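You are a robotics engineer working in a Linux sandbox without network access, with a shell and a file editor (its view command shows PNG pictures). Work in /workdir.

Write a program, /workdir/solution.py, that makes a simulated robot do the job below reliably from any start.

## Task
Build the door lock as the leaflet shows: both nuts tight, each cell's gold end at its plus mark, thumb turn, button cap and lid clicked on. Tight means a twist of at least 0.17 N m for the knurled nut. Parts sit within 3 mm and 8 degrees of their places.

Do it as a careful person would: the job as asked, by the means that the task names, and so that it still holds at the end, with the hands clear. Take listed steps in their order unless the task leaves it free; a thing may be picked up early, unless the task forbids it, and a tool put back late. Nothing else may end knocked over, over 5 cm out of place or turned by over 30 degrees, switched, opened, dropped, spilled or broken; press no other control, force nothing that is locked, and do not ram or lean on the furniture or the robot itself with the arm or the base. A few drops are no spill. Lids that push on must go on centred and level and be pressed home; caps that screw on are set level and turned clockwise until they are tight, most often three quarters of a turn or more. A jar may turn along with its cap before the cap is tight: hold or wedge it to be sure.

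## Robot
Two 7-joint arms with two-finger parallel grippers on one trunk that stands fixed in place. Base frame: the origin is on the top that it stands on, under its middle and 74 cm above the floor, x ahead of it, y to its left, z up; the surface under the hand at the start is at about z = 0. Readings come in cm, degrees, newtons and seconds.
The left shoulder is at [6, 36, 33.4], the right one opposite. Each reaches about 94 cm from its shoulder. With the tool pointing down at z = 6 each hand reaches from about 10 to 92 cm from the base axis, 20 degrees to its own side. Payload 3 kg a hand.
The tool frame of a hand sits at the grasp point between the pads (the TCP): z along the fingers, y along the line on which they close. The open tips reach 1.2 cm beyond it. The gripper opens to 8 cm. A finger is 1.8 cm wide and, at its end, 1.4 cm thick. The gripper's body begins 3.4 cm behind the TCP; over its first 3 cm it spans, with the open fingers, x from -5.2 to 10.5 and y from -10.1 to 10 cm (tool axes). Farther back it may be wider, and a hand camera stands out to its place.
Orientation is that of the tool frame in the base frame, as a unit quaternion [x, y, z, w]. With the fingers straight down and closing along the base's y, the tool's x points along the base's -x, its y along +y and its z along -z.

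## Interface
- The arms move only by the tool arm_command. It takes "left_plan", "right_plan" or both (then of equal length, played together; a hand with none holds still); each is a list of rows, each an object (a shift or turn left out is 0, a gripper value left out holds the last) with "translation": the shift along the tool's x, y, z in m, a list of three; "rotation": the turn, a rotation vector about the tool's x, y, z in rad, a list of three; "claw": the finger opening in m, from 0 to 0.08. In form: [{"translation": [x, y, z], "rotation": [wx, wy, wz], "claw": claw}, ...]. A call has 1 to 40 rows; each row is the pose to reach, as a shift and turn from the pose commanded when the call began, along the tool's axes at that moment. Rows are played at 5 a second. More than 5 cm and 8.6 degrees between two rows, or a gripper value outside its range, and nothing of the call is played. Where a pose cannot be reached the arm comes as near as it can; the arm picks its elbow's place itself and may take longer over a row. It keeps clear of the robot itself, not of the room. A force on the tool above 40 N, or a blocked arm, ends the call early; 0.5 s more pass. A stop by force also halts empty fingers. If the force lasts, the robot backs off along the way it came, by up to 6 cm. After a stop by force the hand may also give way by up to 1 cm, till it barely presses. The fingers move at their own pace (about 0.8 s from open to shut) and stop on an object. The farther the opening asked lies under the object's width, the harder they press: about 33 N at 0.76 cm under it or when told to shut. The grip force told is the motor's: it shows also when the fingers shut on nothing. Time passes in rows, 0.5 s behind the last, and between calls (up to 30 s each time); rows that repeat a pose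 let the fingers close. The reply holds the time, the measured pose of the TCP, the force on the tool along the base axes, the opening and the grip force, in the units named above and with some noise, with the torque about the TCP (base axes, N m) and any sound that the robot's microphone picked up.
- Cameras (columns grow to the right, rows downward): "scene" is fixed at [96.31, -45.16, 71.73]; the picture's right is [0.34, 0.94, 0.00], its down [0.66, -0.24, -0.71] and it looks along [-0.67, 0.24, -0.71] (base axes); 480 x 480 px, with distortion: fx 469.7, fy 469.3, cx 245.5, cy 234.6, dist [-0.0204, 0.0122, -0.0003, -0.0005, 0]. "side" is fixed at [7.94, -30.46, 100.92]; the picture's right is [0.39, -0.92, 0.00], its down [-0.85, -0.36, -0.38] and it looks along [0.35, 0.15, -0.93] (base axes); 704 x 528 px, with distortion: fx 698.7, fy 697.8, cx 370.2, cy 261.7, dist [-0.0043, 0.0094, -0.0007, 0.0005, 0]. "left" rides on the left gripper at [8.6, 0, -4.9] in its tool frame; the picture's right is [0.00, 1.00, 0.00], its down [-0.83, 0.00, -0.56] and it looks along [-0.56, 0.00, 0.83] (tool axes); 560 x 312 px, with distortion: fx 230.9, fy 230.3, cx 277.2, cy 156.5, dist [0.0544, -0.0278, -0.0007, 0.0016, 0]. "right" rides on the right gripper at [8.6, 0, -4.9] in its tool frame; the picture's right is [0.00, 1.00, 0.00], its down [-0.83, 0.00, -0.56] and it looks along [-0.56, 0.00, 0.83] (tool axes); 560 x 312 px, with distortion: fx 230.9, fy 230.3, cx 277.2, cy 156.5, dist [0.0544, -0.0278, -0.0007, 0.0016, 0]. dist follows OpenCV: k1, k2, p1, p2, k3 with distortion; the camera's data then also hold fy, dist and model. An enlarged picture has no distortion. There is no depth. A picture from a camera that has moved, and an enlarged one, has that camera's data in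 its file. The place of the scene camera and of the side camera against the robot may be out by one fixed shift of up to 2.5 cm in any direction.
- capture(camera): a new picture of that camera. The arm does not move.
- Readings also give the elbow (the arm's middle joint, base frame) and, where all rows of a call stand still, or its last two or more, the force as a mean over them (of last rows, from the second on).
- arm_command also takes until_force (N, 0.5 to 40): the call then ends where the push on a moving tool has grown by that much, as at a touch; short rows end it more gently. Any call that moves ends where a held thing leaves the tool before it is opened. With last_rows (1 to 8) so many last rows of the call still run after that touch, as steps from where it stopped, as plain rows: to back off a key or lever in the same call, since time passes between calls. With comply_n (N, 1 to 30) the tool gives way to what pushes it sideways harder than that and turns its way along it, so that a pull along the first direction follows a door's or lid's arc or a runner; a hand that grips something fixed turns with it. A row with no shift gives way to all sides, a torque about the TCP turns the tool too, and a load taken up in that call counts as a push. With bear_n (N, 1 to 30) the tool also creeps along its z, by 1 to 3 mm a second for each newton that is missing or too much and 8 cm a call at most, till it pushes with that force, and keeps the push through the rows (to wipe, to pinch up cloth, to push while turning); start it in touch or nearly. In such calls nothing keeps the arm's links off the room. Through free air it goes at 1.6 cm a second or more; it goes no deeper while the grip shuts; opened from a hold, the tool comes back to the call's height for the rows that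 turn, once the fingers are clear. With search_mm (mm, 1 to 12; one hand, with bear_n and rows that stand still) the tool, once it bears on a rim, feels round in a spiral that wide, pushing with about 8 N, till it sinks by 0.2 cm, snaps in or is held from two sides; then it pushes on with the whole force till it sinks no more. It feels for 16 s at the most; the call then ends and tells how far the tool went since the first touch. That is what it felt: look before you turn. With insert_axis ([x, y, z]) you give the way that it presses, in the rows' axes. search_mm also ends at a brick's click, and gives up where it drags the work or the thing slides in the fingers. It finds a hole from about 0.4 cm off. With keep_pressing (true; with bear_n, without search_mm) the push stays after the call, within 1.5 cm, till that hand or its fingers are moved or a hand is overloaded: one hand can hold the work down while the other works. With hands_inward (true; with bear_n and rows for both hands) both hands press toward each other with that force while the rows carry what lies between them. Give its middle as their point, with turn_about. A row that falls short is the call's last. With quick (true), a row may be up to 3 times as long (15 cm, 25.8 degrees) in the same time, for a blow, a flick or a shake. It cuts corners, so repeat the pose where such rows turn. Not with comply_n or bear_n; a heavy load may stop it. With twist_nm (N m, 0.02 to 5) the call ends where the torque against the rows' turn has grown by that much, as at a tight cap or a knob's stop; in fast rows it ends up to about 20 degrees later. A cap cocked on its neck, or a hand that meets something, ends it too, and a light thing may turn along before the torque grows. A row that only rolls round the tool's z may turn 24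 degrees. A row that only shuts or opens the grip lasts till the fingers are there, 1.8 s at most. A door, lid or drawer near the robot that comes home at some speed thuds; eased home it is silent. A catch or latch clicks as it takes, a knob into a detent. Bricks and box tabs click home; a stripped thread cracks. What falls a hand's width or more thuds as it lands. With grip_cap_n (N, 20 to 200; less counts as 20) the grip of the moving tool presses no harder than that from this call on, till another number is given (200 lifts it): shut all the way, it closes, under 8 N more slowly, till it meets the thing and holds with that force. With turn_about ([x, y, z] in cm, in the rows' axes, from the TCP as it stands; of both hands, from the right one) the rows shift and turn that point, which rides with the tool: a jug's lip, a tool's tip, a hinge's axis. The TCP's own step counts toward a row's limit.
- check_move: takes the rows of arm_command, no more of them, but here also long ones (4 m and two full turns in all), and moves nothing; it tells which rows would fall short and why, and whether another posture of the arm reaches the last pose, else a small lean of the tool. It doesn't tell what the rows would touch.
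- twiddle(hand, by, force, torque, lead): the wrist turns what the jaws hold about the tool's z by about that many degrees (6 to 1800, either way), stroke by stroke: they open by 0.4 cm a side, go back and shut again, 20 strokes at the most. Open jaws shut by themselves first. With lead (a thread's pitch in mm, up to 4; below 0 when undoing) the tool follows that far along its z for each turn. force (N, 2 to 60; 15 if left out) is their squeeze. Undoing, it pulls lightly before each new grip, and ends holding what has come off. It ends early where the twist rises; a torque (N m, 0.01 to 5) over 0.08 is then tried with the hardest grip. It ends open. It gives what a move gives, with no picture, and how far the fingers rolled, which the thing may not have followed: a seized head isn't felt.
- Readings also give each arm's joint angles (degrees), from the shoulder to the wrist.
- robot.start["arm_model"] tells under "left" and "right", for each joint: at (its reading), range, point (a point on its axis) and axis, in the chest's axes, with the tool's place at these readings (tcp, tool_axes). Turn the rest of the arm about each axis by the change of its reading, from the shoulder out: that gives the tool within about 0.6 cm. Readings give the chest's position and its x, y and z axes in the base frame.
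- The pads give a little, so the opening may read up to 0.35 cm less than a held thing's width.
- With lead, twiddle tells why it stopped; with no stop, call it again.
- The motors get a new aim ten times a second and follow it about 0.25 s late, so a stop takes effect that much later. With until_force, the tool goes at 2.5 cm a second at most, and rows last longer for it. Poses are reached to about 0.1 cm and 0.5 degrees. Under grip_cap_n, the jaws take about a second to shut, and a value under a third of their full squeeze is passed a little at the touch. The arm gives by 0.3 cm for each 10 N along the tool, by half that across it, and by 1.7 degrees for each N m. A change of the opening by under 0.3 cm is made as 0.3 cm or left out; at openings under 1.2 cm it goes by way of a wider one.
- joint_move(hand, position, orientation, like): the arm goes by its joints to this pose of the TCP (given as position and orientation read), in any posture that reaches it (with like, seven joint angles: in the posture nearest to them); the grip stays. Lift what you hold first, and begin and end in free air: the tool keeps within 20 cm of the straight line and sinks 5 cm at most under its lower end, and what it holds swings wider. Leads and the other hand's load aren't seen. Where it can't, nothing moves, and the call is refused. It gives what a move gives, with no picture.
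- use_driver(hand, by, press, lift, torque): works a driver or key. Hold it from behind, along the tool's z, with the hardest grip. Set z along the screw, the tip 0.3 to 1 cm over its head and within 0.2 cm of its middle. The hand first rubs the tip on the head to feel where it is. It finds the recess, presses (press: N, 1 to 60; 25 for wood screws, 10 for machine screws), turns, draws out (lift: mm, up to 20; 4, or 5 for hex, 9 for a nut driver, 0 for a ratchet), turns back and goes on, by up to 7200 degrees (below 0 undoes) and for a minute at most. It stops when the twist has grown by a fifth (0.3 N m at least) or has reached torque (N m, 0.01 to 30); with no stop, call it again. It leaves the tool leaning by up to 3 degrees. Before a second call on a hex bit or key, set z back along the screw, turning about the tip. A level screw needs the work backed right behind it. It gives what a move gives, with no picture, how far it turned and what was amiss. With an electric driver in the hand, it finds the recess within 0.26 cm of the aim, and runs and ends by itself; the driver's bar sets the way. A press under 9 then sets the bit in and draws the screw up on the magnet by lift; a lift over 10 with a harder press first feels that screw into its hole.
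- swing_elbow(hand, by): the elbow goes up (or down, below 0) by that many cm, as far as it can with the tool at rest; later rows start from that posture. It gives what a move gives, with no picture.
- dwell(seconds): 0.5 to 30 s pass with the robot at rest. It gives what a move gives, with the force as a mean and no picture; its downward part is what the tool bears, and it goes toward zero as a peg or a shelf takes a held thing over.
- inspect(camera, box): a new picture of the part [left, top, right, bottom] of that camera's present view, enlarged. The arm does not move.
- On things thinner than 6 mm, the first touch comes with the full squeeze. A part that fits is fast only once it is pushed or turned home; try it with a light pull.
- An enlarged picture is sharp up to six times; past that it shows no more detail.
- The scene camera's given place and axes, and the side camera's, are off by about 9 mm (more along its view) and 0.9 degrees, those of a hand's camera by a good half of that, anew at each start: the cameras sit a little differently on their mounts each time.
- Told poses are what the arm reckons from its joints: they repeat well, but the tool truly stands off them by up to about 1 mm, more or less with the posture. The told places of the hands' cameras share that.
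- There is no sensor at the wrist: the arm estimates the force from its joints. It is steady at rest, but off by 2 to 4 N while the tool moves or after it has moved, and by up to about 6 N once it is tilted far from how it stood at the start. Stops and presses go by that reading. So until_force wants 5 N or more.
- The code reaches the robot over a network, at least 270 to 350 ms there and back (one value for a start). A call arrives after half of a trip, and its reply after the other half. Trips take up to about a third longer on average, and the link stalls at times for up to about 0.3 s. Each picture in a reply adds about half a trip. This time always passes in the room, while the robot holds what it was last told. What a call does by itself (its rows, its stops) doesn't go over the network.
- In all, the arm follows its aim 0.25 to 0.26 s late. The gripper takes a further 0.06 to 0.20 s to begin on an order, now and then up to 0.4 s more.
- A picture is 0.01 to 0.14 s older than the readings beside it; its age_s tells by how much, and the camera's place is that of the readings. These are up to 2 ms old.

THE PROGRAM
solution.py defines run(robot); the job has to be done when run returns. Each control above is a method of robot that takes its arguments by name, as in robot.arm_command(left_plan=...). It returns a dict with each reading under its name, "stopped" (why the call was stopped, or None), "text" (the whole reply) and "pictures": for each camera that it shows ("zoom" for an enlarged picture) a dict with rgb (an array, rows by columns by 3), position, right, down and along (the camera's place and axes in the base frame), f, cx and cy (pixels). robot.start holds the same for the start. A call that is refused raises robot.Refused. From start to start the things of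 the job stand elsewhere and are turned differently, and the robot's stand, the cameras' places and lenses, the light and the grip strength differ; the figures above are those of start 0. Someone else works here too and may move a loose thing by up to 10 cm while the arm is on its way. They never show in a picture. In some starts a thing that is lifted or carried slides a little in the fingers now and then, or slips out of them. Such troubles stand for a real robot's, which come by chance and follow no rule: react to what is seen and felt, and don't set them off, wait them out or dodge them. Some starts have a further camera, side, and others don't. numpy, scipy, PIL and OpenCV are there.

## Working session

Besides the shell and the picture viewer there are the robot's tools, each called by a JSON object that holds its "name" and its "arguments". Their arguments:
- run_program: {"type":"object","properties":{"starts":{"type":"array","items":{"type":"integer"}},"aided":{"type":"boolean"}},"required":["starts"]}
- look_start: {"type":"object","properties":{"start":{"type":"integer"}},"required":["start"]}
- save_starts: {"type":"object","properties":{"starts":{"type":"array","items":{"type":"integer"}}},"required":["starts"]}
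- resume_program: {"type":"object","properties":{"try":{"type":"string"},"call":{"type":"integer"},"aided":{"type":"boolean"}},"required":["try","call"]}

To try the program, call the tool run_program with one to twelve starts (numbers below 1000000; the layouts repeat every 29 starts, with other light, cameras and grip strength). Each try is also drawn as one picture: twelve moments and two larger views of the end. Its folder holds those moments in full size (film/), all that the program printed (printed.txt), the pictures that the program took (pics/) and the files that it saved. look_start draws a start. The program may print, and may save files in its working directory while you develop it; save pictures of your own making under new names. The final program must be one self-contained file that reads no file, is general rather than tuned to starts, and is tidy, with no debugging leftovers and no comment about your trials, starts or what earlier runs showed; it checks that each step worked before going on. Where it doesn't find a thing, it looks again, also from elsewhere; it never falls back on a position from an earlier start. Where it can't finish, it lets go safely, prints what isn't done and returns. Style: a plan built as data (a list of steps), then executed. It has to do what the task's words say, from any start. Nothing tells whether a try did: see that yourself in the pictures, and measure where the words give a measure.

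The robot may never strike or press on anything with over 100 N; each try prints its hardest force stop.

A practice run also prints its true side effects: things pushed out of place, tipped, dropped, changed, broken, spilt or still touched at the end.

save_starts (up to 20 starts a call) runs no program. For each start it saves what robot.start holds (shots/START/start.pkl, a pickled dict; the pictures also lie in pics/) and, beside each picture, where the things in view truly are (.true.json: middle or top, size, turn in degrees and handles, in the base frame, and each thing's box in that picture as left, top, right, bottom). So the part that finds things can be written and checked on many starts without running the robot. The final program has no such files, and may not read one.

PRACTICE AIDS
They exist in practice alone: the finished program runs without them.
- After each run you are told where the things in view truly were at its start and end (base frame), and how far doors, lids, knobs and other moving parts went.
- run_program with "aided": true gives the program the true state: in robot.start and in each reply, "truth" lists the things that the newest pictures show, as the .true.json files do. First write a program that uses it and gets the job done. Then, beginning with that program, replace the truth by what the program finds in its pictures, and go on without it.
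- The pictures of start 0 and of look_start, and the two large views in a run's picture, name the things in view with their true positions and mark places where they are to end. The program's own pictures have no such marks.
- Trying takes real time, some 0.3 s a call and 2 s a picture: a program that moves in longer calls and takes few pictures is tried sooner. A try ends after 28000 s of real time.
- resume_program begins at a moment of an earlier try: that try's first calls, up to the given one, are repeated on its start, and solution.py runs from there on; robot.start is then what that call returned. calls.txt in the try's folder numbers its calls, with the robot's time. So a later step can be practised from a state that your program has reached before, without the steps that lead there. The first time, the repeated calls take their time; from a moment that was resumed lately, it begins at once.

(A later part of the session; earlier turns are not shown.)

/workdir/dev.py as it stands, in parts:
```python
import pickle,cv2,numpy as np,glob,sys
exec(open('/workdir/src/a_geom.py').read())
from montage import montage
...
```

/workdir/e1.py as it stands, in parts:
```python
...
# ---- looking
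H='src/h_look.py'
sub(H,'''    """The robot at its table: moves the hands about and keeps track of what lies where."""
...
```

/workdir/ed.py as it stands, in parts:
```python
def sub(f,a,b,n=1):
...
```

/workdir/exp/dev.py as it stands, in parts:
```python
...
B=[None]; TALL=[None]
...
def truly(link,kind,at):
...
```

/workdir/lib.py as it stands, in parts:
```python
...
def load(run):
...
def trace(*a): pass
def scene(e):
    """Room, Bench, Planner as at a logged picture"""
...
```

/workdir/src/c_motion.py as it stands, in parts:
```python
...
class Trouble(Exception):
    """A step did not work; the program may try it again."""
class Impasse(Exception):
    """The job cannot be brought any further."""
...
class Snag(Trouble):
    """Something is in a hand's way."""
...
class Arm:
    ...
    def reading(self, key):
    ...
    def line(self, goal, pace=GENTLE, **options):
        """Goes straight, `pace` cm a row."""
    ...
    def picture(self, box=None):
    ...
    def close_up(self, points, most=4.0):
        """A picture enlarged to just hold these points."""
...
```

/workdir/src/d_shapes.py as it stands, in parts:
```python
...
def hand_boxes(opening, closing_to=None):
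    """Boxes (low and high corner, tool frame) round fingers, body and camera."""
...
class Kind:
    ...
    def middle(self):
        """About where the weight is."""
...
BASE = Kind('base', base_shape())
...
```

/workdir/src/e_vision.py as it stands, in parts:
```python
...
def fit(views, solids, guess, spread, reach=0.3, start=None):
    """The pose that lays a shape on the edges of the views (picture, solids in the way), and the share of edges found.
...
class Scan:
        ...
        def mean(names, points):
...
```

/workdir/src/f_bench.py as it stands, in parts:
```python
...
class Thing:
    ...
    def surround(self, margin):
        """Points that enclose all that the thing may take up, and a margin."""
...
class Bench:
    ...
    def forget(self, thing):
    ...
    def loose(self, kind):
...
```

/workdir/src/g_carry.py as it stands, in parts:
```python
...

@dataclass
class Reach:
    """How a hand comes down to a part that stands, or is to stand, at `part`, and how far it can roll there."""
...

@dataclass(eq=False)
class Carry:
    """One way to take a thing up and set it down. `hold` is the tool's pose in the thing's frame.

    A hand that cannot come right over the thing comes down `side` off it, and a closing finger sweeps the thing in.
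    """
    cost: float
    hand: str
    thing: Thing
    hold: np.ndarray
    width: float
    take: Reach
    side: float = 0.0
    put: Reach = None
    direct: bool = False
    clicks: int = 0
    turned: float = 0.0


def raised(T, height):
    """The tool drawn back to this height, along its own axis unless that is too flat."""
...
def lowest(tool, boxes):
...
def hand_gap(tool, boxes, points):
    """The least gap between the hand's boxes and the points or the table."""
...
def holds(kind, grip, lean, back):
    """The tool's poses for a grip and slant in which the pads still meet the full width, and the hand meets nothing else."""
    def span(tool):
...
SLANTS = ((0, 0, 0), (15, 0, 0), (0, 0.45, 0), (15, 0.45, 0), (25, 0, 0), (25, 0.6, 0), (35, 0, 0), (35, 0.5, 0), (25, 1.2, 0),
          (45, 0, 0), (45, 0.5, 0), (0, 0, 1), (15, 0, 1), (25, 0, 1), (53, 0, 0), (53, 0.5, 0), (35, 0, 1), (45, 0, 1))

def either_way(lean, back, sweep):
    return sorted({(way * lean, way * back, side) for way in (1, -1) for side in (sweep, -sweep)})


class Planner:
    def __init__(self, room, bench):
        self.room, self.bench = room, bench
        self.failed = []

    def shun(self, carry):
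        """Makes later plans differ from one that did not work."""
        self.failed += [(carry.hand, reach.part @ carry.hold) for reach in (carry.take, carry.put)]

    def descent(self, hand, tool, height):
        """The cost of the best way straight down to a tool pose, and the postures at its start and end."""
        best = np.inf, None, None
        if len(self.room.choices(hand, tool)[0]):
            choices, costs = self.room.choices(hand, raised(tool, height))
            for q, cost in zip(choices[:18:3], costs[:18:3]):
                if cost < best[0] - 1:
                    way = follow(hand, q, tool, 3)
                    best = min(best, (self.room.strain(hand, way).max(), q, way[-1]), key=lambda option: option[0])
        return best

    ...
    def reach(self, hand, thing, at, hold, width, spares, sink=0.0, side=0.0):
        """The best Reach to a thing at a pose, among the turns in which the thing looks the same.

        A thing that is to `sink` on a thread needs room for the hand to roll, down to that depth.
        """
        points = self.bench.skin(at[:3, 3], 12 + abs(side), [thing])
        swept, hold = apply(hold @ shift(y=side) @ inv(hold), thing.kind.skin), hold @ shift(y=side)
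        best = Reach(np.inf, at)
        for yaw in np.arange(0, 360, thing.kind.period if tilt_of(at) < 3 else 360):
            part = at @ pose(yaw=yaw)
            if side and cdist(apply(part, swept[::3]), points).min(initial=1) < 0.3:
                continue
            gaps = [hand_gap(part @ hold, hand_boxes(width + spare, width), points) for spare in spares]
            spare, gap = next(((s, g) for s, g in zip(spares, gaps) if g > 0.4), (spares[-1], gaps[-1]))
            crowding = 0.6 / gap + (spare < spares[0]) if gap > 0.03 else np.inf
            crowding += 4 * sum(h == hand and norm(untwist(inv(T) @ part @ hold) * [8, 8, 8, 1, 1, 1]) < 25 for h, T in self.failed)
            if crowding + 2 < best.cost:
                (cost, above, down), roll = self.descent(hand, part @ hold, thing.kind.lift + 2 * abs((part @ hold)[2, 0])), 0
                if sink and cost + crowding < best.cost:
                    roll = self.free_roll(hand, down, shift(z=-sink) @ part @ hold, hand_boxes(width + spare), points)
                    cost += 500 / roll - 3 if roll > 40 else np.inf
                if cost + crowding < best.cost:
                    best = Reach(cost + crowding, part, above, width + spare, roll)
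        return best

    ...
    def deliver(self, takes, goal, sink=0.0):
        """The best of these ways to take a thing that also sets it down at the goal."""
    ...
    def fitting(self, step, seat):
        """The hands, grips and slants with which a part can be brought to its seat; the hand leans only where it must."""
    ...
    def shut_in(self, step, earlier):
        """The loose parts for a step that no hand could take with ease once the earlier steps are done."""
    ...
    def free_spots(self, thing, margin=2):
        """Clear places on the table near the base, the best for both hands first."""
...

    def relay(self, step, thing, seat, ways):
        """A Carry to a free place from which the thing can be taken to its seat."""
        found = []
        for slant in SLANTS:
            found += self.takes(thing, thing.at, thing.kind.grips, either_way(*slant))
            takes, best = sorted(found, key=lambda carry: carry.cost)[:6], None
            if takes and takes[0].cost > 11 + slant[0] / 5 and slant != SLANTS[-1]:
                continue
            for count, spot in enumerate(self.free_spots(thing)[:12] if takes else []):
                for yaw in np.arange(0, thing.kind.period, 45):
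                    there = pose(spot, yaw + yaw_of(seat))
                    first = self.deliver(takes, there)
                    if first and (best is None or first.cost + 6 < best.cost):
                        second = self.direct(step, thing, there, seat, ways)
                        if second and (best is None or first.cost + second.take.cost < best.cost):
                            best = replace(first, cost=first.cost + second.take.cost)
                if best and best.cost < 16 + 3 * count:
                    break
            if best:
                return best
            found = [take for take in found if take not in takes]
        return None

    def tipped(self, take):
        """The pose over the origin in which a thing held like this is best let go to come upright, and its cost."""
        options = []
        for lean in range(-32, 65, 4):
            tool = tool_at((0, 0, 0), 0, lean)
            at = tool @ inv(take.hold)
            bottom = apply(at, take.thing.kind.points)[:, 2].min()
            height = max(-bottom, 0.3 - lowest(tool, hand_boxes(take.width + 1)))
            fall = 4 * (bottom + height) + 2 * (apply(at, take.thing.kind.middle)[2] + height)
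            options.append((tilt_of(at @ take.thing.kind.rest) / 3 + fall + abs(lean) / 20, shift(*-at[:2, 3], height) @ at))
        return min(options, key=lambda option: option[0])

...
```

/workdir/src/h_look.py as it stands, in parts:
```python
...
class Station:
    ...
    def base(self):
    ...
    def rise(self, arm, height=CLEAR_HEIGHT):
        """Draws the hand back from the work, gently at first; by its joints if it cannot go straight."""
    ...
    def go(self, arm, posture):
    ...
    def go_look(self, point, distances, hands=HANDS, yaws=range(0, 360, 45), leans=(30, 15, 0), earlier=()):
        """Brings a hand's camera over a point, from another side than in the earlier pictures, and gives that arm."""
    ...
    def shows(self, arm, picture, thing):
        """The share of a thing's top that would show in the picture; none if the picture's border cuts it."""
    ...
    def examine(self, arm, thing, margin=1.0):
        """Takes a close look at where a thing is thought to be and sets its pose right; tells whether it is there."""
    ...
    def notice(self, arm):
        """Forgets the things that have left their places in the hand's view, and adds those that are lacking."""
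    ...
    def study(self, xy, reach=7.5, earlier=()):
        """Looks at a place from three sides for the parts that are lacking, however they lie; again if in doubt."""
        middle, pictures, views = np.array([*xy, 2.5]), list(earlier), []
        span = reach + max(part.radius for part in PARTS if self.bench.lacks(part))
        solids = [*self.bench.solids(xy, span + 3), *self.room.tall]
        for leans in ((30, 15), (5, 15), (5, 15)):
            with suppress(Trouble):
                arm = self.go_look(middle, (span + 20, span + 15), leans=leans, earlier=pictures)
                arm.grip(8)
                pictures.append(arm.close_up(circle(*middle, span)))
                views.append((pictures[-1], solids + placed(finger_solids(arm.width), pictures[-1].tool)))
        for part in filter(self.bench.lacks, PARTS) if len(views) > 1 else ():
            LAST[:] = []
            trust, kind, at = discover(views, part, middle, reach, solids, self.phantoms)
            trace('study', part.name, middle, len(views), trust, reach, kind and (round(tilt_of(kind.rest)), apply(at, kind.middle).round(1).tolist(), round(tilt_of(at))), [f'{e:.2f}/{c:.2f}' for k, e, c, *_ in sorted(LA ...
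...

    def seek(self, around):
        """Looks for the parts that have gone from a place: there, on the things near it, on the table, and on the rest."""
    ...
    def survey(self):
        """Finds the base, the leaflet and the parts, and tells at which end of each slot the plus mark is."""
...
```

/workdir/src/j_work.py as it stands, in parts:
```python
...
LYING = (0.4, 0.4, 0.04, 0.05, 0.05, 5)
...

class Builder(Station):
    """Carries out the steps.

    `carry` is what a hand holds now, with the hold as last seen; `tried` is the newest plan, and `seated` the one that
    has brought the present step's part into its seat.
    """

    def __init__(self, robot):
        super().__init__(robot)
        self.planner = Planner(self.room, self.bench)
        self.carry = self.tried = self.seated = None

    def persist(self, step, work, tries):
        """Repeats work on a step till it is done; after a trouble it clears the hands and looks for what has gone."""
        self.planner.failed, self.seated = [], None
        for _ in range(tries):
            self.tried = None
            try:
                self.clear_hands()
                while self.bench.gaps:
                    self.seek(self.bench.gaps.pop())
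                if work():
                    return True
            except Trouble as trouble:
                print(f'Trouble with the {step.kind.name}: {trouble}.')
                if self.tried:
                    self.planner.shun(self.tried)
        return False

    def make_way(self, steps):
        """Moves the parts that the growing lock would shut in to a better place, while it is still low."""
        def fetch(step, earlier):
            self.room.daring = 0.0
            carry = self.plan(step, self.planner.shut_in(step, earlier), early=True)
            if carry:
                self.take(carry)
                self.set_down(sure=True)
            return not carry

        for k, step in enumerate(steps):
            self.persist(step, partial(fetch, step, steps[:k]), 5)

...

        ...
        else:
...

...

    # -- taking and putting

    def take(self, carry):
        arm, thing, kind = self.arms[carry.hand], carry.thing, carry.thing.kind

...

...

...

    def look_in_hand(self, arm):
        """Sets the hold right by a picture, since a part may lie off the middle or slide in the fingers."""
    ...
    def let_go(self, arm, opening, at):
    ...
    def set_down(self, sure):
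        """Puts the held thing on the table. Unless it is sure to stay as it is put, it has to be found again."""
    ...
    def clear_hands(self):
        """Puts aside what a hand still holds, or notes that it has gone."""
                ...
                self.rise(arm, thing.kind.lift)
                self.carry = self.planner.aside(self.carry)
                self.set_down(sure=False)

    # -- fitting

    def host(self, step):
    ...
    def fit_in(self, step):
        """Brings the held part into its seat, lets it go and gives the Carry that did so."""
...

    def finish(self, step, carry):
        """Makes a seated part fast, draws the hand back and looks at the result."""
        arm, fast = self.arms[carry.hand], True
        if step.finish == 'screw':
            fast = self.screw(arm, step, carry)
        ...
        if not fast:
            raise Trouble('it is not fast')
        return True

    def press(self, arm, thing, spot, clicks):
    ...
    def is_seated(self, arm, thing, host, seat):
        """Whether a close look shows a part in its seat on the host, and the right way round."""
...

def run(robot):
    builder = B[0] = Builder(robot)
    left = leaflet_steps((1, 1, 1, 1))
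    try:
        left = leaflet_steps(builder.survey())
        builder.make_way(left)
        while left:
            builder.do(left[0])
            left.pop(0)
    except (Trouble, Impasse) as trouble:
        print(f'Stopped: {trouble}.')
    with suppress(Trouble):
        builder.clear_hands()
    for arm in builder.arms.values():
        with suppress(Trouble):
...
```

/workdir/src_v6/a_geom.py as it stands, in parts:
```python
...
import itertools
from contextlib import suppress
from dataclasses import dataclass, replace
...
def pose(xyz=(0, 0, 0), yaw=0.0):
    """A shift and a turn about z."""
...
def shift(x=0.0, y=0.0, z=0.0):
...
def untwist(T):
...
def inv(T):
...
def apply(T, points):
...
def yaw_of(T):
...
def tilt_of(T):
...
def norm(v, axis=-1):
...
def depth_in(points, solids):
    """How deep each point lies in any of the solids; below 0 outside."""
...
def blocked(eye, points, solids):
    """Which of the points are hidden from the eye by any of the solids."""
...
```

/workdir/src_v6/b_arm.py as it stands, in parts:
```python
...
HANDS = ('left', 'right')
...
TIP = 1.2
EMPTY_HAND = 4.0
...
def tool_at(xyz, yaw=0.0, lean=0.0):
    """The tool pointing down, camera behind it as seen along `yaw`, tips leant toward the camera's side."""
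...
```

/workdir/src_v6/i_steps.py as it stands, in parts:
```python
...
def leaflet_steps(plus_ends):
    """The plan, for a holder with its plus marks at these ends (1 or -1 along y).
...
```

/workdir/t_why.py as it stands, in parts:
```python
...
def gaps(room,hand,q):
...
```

```bash
cd /workdir && grep -n "CLEAR_HEIGHT =\|EMPTY_HAND =\|^TIP\|def tool_at" -A1 src/b_arm.py src/a_geom.py | head; cat > e2.py <<'E'
from ed import *
sub('src/h_look.py',"(span + 20, span + 15)","(span + 23, span + 19)")
G='src/g_carry.py'
sub(G,'''    A hand that cannot come right over the thing comes down `side` off it, and a closing finger sweeps the thing in.
''','''    A hand that cannot come right over the thing comes down `side` off it, and a closing finger sweeps the thing in.
    With a `push`, the shut fingertips only shove the thing by that much.
''')
sub(G,"""    direct: bool = False
    clicks""","""    push: np.ndarray = None
    direct: bool = False
    fast: bool = False
    clicks""")
sub(G,"""

def either_way(""","""TIPPING_SLANTS = ((0, 0, 0), *((lean, back * np.sign(lean), 0) for lean in (-32, -24, -15, 15, 30, 40) for back in (0, -0.4)))


def either_way(""")
sub(G,"""class Planner:
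    def __init__""",'''def tipped(kind, hold, width):
    """The cost of the best pose over the origin in which to let a fallen thing go so that it comes upright, and that pose."""
    options = []
    for lean in range(-32, 65, 4):
        tool = tool_at((0, 0, 0), 0, lean)
        at = tool @ inv(hold)
        bottom = apply(at, kind.points)[:, 2].min()
        height = max(-bottom, 0.3 - lowest(tool, hand_boxes(width + 1)))
        fall = 4 * (bottom + height) + 2 * (apply(at, kind.middle)[2] + height)
        options.append((tilt_of(at @ kind.rest) / 3 + fall + abs(lean) / 20, shift(*-at[:2, 3], height) @ at))
    return min(options, key=lambda option: option[0])


@cache
def tipping_ways(kind):
    """The grips and slants that let a fallen kind be tipped about as well as can be, and the cost that they keep under."""
    costs = [(tipped(kind, hold, grip.width)[0], grip, slant)
             for grip, slant in itertools.product(kind.grips, TIPPING_SLANTS) for hold in holds(kind, grip, *slant[:2])]
    limit = max(14, 2 + min((cost for cost, *_ in costs), default=0))
    return list(dict.fromkeys((grip, slant) for cost, grip, slant in costs if cost < limit)), limit


class Planner:
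    """Finds Carries. `failed` holds the hands and tool poses that have not worked, each with a cost for trying it again."""

    def __init__''')
span(G,"    def shun(","    def descent",'''    def shun(self, carry, cost):
        """Makes later plans differ from one that did not work."""
        self.failed.append((carry.hand, carry.take.part @ carry.hold @ shift(y=carry.side), cost))
        if carry.put:
            self.failed.append((carry.hand, carry.put.part @ carry.hold, 4))

    def reluctance(self, hand, tool):
        return sum(cost for other, T, cost in self.failed
                   if other == hand and norm(untwist(inv(T) @ tool) * [8, 8, 8, 1, 1, 1]) < 25)

''')
span(G,"            crowding += 4 * sum(","            if crowding + 2","            crowding += self.reluctance(hand, part @ hold)\n")
span(G,"    def relay(",None,'''    def relay(self, thing, onward):
        """A Carry to a free place from which the thing can be taken further; `onward` gives a Carry from a pose, if any."""
        found, turned = [], yaw_of(self.bench.first(BASE).at)
        for slant in SLANTS:
            found += self.takes(thing, thing.at, thing.kind.grips, either_way(*slant))
            takes, best = best_by_hand(found, 4), None
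            if takes and takes[0].cost > 11 + slant[0] / 5 and slant != SLANTS[-1]:
                continue
            for count, spot in enumerate(self.free_spots(thing)[:12] if takes else []):
                for there in (pose(spot, turned + yaw) for yaw in np.arange(0, thing.kind.period, 45)):
                    first = self.deliver(takes, there)
                    if first and (best is None or first.cost + 6 < best.cost):
                        second = onward(there)
                        if second and (best is None or first.cost + second.take.cost < best.cost):
                            best = replace(first, cost=first.cost + second.take.cost)
                if best and best.cost < 16 + 3 * count:
                    break
            if best:
                return best
            found = [take for take in found if take not in takes]
        return None

    def tipping(self, thing, at):
        """The ways to take a fallen thing from a pose so that it can be tipped well, each with its pose for letting go."""
        ways, limit = tipping_ways(thing.kind)
        options = [(take, *tipped(thing.kind, take.hold, take.width))
                   for grip, slant in ways for take in self.takes(thing, at, [grip], [slant])]
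        return [(take, over) for take, cost, over in sorted(options, key=lambda option: option[0].cost / 3 + option[1])
                if cost < limit]

    def righting(self, thing):
        """A Carry to a free place that turns a fallen thing as far toward upright as the table lets the hand lean."""
        spots = self.free_spots(thing, 5)[:8] or self.free_spots(thing)[:8]
        for take, over in self.tipping(thing, thing.at)[:12]:
            carries = list(filter(None, (self.deliver([take], pose(spot, yaw) @ over)
                                         for spot in spots for yaw in range(0, 360, 45))))
            if carries:
                return min(carries, key=lambda carry: carry.cost)
        return None

    def clearing(self, thing):
        """A Carry that takes a thing from an awkward place to a free one, by any grip that holds it."""
        takes = []
        for slant in SLANTS:
            takes += self.takes(thing, thing.at, thing.kind.grips, either_way(*slant))
            if any(take.cost < 13 + slant[0] / 5 for take in takes) or slant == SLANTS[-1]:
                carry = next(filter(None, map(self.aside, best_by_hand(takes, 2))), None)
                if carry:
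                    return carry
        return None

    def aside(self, carry):
        """The same Carry, to a free place on the table."""
        thing = carry.thing
        places = (pose(spot, yaw) for margin in (2, 0.5) for spot in self.free_spots(thing, margin)
                  for yaw in np.arange(0, thing.kind.period, 90))
        return next(filter(None, (self.deliver([carry], place) for place in places)), None)

    def nudging(self, thing):
        """A push with the shut fingertips that moves a thing which is hard to take toward free room."""
        skin, boxes = apply(thing.at, thing.kind.skin), hand_boxes(0)
        solids = [*self.bench.solids(thing.xy, thing.kind.radius + 3, [thing]), *self.room.tall]
        points, top, options = self.bench.skin(thing.xy, thing.kind.radius + 14, [thing]), skin[:, 2].max(), []
        for way in range(0, 360, 30):
            ahead = pose((*thing.middle[:2], 0), way)
            moved = (skin + distance * ahead[:3, 0] + [0, 0, 0.1] for distance in (0.5, 1, 2))
            jam = sum(np.mean(depth_in(there, solids) > 0.1) for there in moved)
            for across, side, depth in itertools.product((0, 90, 180, 270), (0, -0.7, 0.7), (0.9, 0.45)):
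                x, y, z = apply(inv(ahead), skin).T
                behind = x[(z > top - depth) & (np.abs(y - side) < 1.2)].min(initial=9) - (1.6 if across % 180 else 1.1)
                tool = ahead @ tool_at((behind, side, max(top - depth, 0.25) + TIP), across)
                free = [hand_gap(shift(*k * ahead[:3, 0]) @ tool, boxes, points) > 0.05 for k in np.arange(0, 3.1, 0.5)]
                length = 0.5 * ([*free, False].index(False) - 1)
                if behind < 0 and length > 0.8:
                    options.append((60 * jam + 3 * (3 - length) + 3 * abs(side) - 3 * depth, tool, length * ahead[:3, 0]))
        carries = []
        for (cost, tool, push), hand in itertools.product(sorted(options, key=lambda option: option[0])[:30], HANDS):
            strain, above, _ = self.descent(hand, tool, thing.kind.lift)
            take = Reach(strain + self.reluctance(hand, tool), thing.at, above)
            carries.append(Carry(cost + take.cost, hand, thing, inv(thing.at) @ tool, 0.0, take, push=push))
        return min((carry for carry in carries if carry.cost < np.inf), key=lambda carry: carry.cost, default=None)

    def carries(self, step, things, early):
        """The Carries, or None, that bring one of these things nearer to being fitted, the most direct first.

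        A thing is not brought to its seat if it is too `early`.
        """
        seat = self.bench.first(BASE).at @ step.seat @ shift(z=step.stop)
        ways = self.fitting(step, seat)
        direct = (self.direct(step, thing, thing.at, seat, ways) for thing in things if not (early or thing.fallen))
        yield min(filter(None, direct), key=lambda carry: carry.cost, default=None)
        for thing in sorted(things, key=lambda thing: thing.fallen):
            if not thing.fallen:
                yield self.relay(thing, lambda there: self.direct(step, thing, there, seat, ways))
            elif not thing.perched:
                yield self.righting(thing)
                yield self.relay(thing, lambda there: next((take for take, _ in self.tipping(thing, there)), None))
            if thing.fallen:
                yield self.clearing(thing)

    def best(self, step, things, early=False):
        """The most direct Carry that has a fair chance, daring more where there is none; else a nudge or the least bad."""
        found = []
        for self.room.daring in (0.0, 0.8, 1.6) if things else ():
            for carry in filter(None, self.carries(step, things, early)):
                if carry.take.cost < 25:
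                    return carry
                found.append(carry)
        found += filter(None, (self.nudging(thing) for thing in things if not early))
        return min(found, key=lambda carry: carry.take.cost + 20 * (carry.push is not None), default=None)
''')
sub(G,"""def tipped(""",'''def best_by_hand(carries, count):
    """So many of the best Carries of each hand, the best first."""
    ranked = sorted(carries, key=lambda carry: carry.cost)
    return [carry for k, carry in enumerate(ranked) if sum(other.hand == carry.hand for other in ranked[:k]) < count]


def tipped(''')

J='src/j_work.py'
span(J,"class Builder(","    # -- taking and putting",'''class Builder(Station):
    """Carries out the steps.

    `carry` is what a hand holds now, with the hold as last seen, and `tried` the newest plan. `seated` holds for each
    step the Carry that has brought its part into the seat. `upset` tells that fitted parts may have been disturbed.
    """

    def __init__(self, robot):
        super().__init__(robot)
        self.planner = Planner(self.room, self.bench)
        self.carry = self.tried = None
        self.seated, self.upset = {}, False

    def in_seat(self, step):
        return step in self.seated and self.seated[step].thing in self.bench.things

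    def undone(self, steps):
        return [step for step in steps if not (self.in_seat(step) and self.seated[step].fast)]

    def attempt(self, step, work):
        """Clears the hands and looks for what has gone, then tries some work on a step and tells what that tells."""
        self.tried, self.room.daring = None, 0.0
        try:
            self.clear_hands()
            while self.bench.gaps:
                self.seek(self.bench.gaps.pop())
            return work()
        except Trouble as trouble:
            print(f'Trouble with the {step.kind.name}: {trouble}.')
            self.upset = True
            if self.tried:
                self.planner.shun(self.tried, 15 if isinstance(trouble, Snag) and not self.carry else 4)
        return False

    def make_way(self, steps):
        """Moves the parts that the growing lock would shut in to a better place, while it is still low."""
        def fetch(step, earlier):
            carry = self.plan(step, self.planner.shut_in(step, earlier), early=True)
            if carry:
                self.take(carry)
                self.set_down(sure=True)
            return not carry

        for k, step in enumerate(steps):
            any(self.attempt(step, partial(fetch, step, steps[:k])) for _ in range(5))

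    def build(self, steps):
        """Works on the first step that is not done, till there is none."""
        tries = Counter()
        while left := self.undone(steps):
            tries[left[0]] += 1
            if tries[left[0]] > 40:
                raise Impasse(f'the {left[0].kind.name} could not be fitted')
            if self.attempt(left[0], partial(self.advance, left[0])):
                self.planner.failed.clear()

    def advance(self, step):
        """Brings a step's part, or one that has fallen on the work, a move further; tells whether the step is done."""
        perched = [thing for thing in self.bench.things if thing.perched]
        if self.upset and not perched:
            return self.audit()
        if self.in_seat(step):
            self.go(self.arms[self.seated[step].hand], self.seated[step].put.above)
            return self.finish(step)
        for _ in range(2):
            if not (perched or self.bench.loose(step.kind)):
                self.seek(self.base.xy)
            things = [thing for thing in self.bench.things if thing.perched] or self.bench.loose(step.kind)
            carry = self.plan(step, things)
            if carry:
                break
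            for thing in things:
                self.bench.forget(thing)
                self.seek(self.bench.gaps.pop())
        else:
            raise Impasse(f'no hand can take the {step.kind.name}' if things else f'the {step.kind.name} is not to be found')
        self.upset |= carry.thing.perched
        if carry.push is not None:
            return self.nudge(carry)
        self.take(carry)
        if carry.direct:
            self.seated[step] = self.fit_in(step)
            return self.finish(step)
        if carry.thing.fallen:
            self.planner.shun(carry, 2)
        return self.set_down(sure=not carry.thing.fallen)

    def plan(self, step, things, early=False):
        self.tried = self.planner.best(step, things, early)
        carry = self.tried; carry and trace('==', carry.thing.kind.name, 'direct' if carry.direct else 'nudging' if carry.push is not None else 'clearing' if carry.thing.perched else 'righting' if tilt_of(carry.put.part) > 3 else 'relay', carry.hand, carry.cost, carry.width, np.degrees(np.arccos(-carry.hold[2, 2])), self.link.readings['t'], 'daring', self.room.daring, 'early' * early)
        return self.tried

    def audit(self):
        """Looks whether the parts that only rest in their seats are still there; one that is not is to be fitted anew."""
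        def lies_open(thing):
            return not blocked(thing.middle + [0, 0, 999], thing.middle[None], self.bench.solids(thing.xy, 0, [thing, self.base]))[0]

        things = [self.seated[step].thing for step in self.seated if self.in_seat(step) and step.finish in ('', 'press')]
        misses, pictures = {thing: 0 for thing in things if lies_open(thing)}, []
        while misses and len(pictures) < 3:
            arm = self.go_look(np.mean([thing.middle for thing in misses], axis=0), (25, 30), earlier=pictures)
            arm.grip(8)
            pictures.append(arm.picture())
            for thing in [thing for thing in misses if self.shows(arm, pictures[-1], thing) > 0.6]:
                misses[thing] += 1
                if self.is_seated(arm, thing, self.base, inv(self.base.at) @ thing.at):
                    del misses[thing]
        trace('audit', len(things), len(pictures), [(t.kind.name, n) for t, n in misses.items()])
        self.upset = False
        for thing in filter(misses.get, misses):
            self.bench.things.remove(thing)
            known = list(self.bench.things)
            self.seek(thing.xy)
            if all(norm(found.middle - thing.middle) < 0.35 for found in self.bench.things if found not in known):
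                self.bench.things = [*known, thing]

''')
span(J,"    def take(","    def look_in_hand",'''    def come_over(self, carry):
        """Brings the hand close over a thing and makes sure how it lies; gives the tool's pose for taking it."""
        arm, thing, kind = self.arms[carry.hand], carry.thing, carry.thing.kind

        def confirm():
            if thing in self.bench.things and not thing.perched and not self.examine(arm, thing):
                self.bench.forget(thing)
            if thing not in self.bench.things or thing.kind is not kind or norm(apply(thing.at - carry.take.part, kind.points)).max() > 2:
                raise Trouble('it does not lie as it did')

        self.go(arm, carry.take.above)
        arm.grip(carry.take.opening)
        thing.at = carry.take.part
        self.notice(arm)
        confirm()
        hold = carry.hold @ shift(y=carry.side)
        tool = thing.at @ hold
        self.approach(arm, raised(tool, max(thing.points[:, 2].max() + TIP + 1, tool[2, 3] + 2.5)))
        if thing.strayed:
            confirm()
        view = self.view(arm, arm.close_up(thing.surround(0.3)), thing)
        at, edges = fit([view], thing.kind.solids, thing.at, LYING)
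        trace('near', untwist(inv(thing.at) @ at), edges, truly(self.link, kind.part, at @ kind.rest))
        if edges < 0.35:
            self.phantoms.append(thing.middle)
            self.bench.forget(thing)
            raise Trouble('it is not under the hand')
        thing.at = at
        if hand_gap(at @ hold, hand_boxes(carry.take.opening), self.bench.skin(thing.xy, 12 + kind.radius, [thing])) < -0.1:
            raise Snag('there is no room for the fingers')
        return at @ hold

    def take(self, carry):
        arm, thing = self.arms[carry.hand], carry.thing
        self.approach(arm, self.come_over(carry))
        width = arm.grip(0)
        self.carry = replace(carry, width=width)
        arm.load = max(EMPTY_HAND, norm(apply(inv(carry.hold), thing.kind.points)).max() + 1)
        trace('grip', untwist(inv(thing.at @ carry.hold) @ arm.at), width, carry.width, arm.reading('grip_force'))
        if not -0.2 - (0.4 if thing.perched else 0.14) * carry.width < width - carry.width < 0.3 + thing.perched:
            self.let_go(arm, carry.take.opening, thing.at)
            if thing.perched:
                self.bench.forget(thing)
            raise Trouble('the fingers did not get it right')
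        self.rise(arm, thing.kind.lift)

    def nudge(self, carry):
        """Shoves a thing gently with the shut fingertips; it then has to be found again."""
        arm, thing = self.arms[carry.hand], carry.thing
        self.planner.shun(carry, 10)
        arm.grip(0)
        self.go(arm, carry.take.above)
        tool = thing.at @ carry.hold
        self.approach(arm, shift(z=2) @ tool)
        arm.line(tool, 0.25, until_force=8)
        stopped = arm.line(shift(*carry.push) @ arm.aim, 0.25, until_force=10)
        trace('nudged', carry.push, (arm.at - tool)[:3, 3], stopped)
        self.bench.forget(thing)
        arm.line(shift(*-0.3 * carry.push / norm(carry.push)) @ arm.aim)

    def approach(self, arm, goal):
        if arm.line(goal, 0.5, until_force=12):
            raise Snag('the hand met something')

''')
sub(J,"self.carry = self.planner.aside(self.carry)","self.carry = self.planner.aside(self.carry) or replace(self.carry, put=self.carry.take)")
sub(J,'''    def finish(self, step, carry):
        """Makes a seated part fast, draws the hand back and looks at the result."""
        arm, fast = self.arms[carry.hand], True
''','''    def finish(self, step):
        """Makes a seated part fast, draws the hand back and looks at the result."""
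        carry = self.seated[step]
        arm, fast = self.arms[carry.hand], True
''')
sub(J,"""            raise Trouble('it is not fast')
        return True""","""            raise Trouble('it is not fast')
        carry.fast = True
        return True""")
span(J,"def run(robot):",None,'''def run(robot):
    builder = B[0] = Builder(robot)
    steps = leaflet_steps((1, 1, 1, 1))
    try:
        steps = leaflet_steps(builder.survey())
        builder.make_way(steps)
        builder.build(steps)
    except (Trouble, Impasse) as trouble:
        print(f'Stopped: {trouble}.')
    finally:
        builder.withdraw()
    left = builder.undone(steps)
    print('Not done: ' + ', '.join(step.kind.name for step in left) if left else 'The lock is built.')
''')
sub(J,"    # -- fitting\n",'''    def withdraw(self):
        """Sets down what a hand still holds and takes both hands away from the work."""
        for move in 2 * [self.clear_hands, *(partial(self.park, arm) for arm in self.arms.values())]:
            with suppress(Trouble):
                move()

    # -- fitting
''')
sub('src/a_geom.py',"from contextlib","from collections import Counter\nfrom contextlib")
sub('src/i_steps.py',"@dataclass\n","@dataclass(eq=False)\n")
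E
python e2.py && python -c "from lib import *" && cat > t_plan3.py <<'E'
from lib import *
import time
steps=leaflet_steps((1,-1,1,-1))
for a in sys.argv[1:]:
    r,c,*name=a.split(':'); L=load(r); e=L[min(k for k in L if k>int(c))]; room,b,pl=scene(e); B=b.first(BASE).at
    th=[t for t in b.things if t.perched] or [t for t in b.things if t.fallen] ; 
    if name: th=[t for t in b.things if t.kind.name==name[0] and not t.fitted]
    if not th: print(a,'nothing'); continue
    st=[s for s in steps if s.kind is th[0].kind.part][0]; t=time.time(); c=pl.best(st,th)
    print(a,th[0].kind.name,apply(inv(B),th[0].middle).round(1),c and ('push',(B[:3,:3].T@c.push).round(1)) if c and c.push is not None else c and (c.hand,round(c.width,1),round(tilt_of(c.put.part)),apply(inv(B),c.put.part[:3,3]).round()),c and round(c.cost,1),c and round(c.take.cost,1),round(time.time()-t),flush=True)
E
python t_plan3.py 037_start14:975 037_start3:1245 037_start24:323 037_start17:666 037_start23:1522 037_start23:1582 037_start25:1133 037_start28:1977
```

```text
src/b_arm.py:18:TIP = 1.2
src/b_arm.py:19:EMPTY_HAND = 4.0
src/b_arm.py:20:CLEAR_HEIGHT = 14.0
src/b_arm.py-21-
--
src/b_arm.py:81:def tool_at(xyz, yaw=0.0, lean=0.0):
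src/b_arm.py-82-    """The tool pointing down, camera behind it as seen along `yaw`, tips leant toward the camera's side."""
037_start14:975 cover [4.4 0.2 3.5] ('right', np.float64(4.2), 0, array([39.,  0.,  0.])) 13.0 8.9 3
037_start3:1245 cover [-5.7 -0.3  4.3] ('right', np.float64(4.2), 0, array([39., -9.,  0.])) 12.3 3.3 3
037_start24:323 nothing
037_start17:666 nothing
037_start23:1522 thumb turn [20.5  0.1  1.2] ('left', 3.4, 0, array([15., 15.,  0.])) 8.8 2.9 1
037_start23:1582 thumb turn [20.4 -0.6  1.2] ('right', 3.4, 0, array([15., 15.,  0.])) 13.8 2.8 1
037_start25:1133 nothing
037_start28:1977 nothing
```

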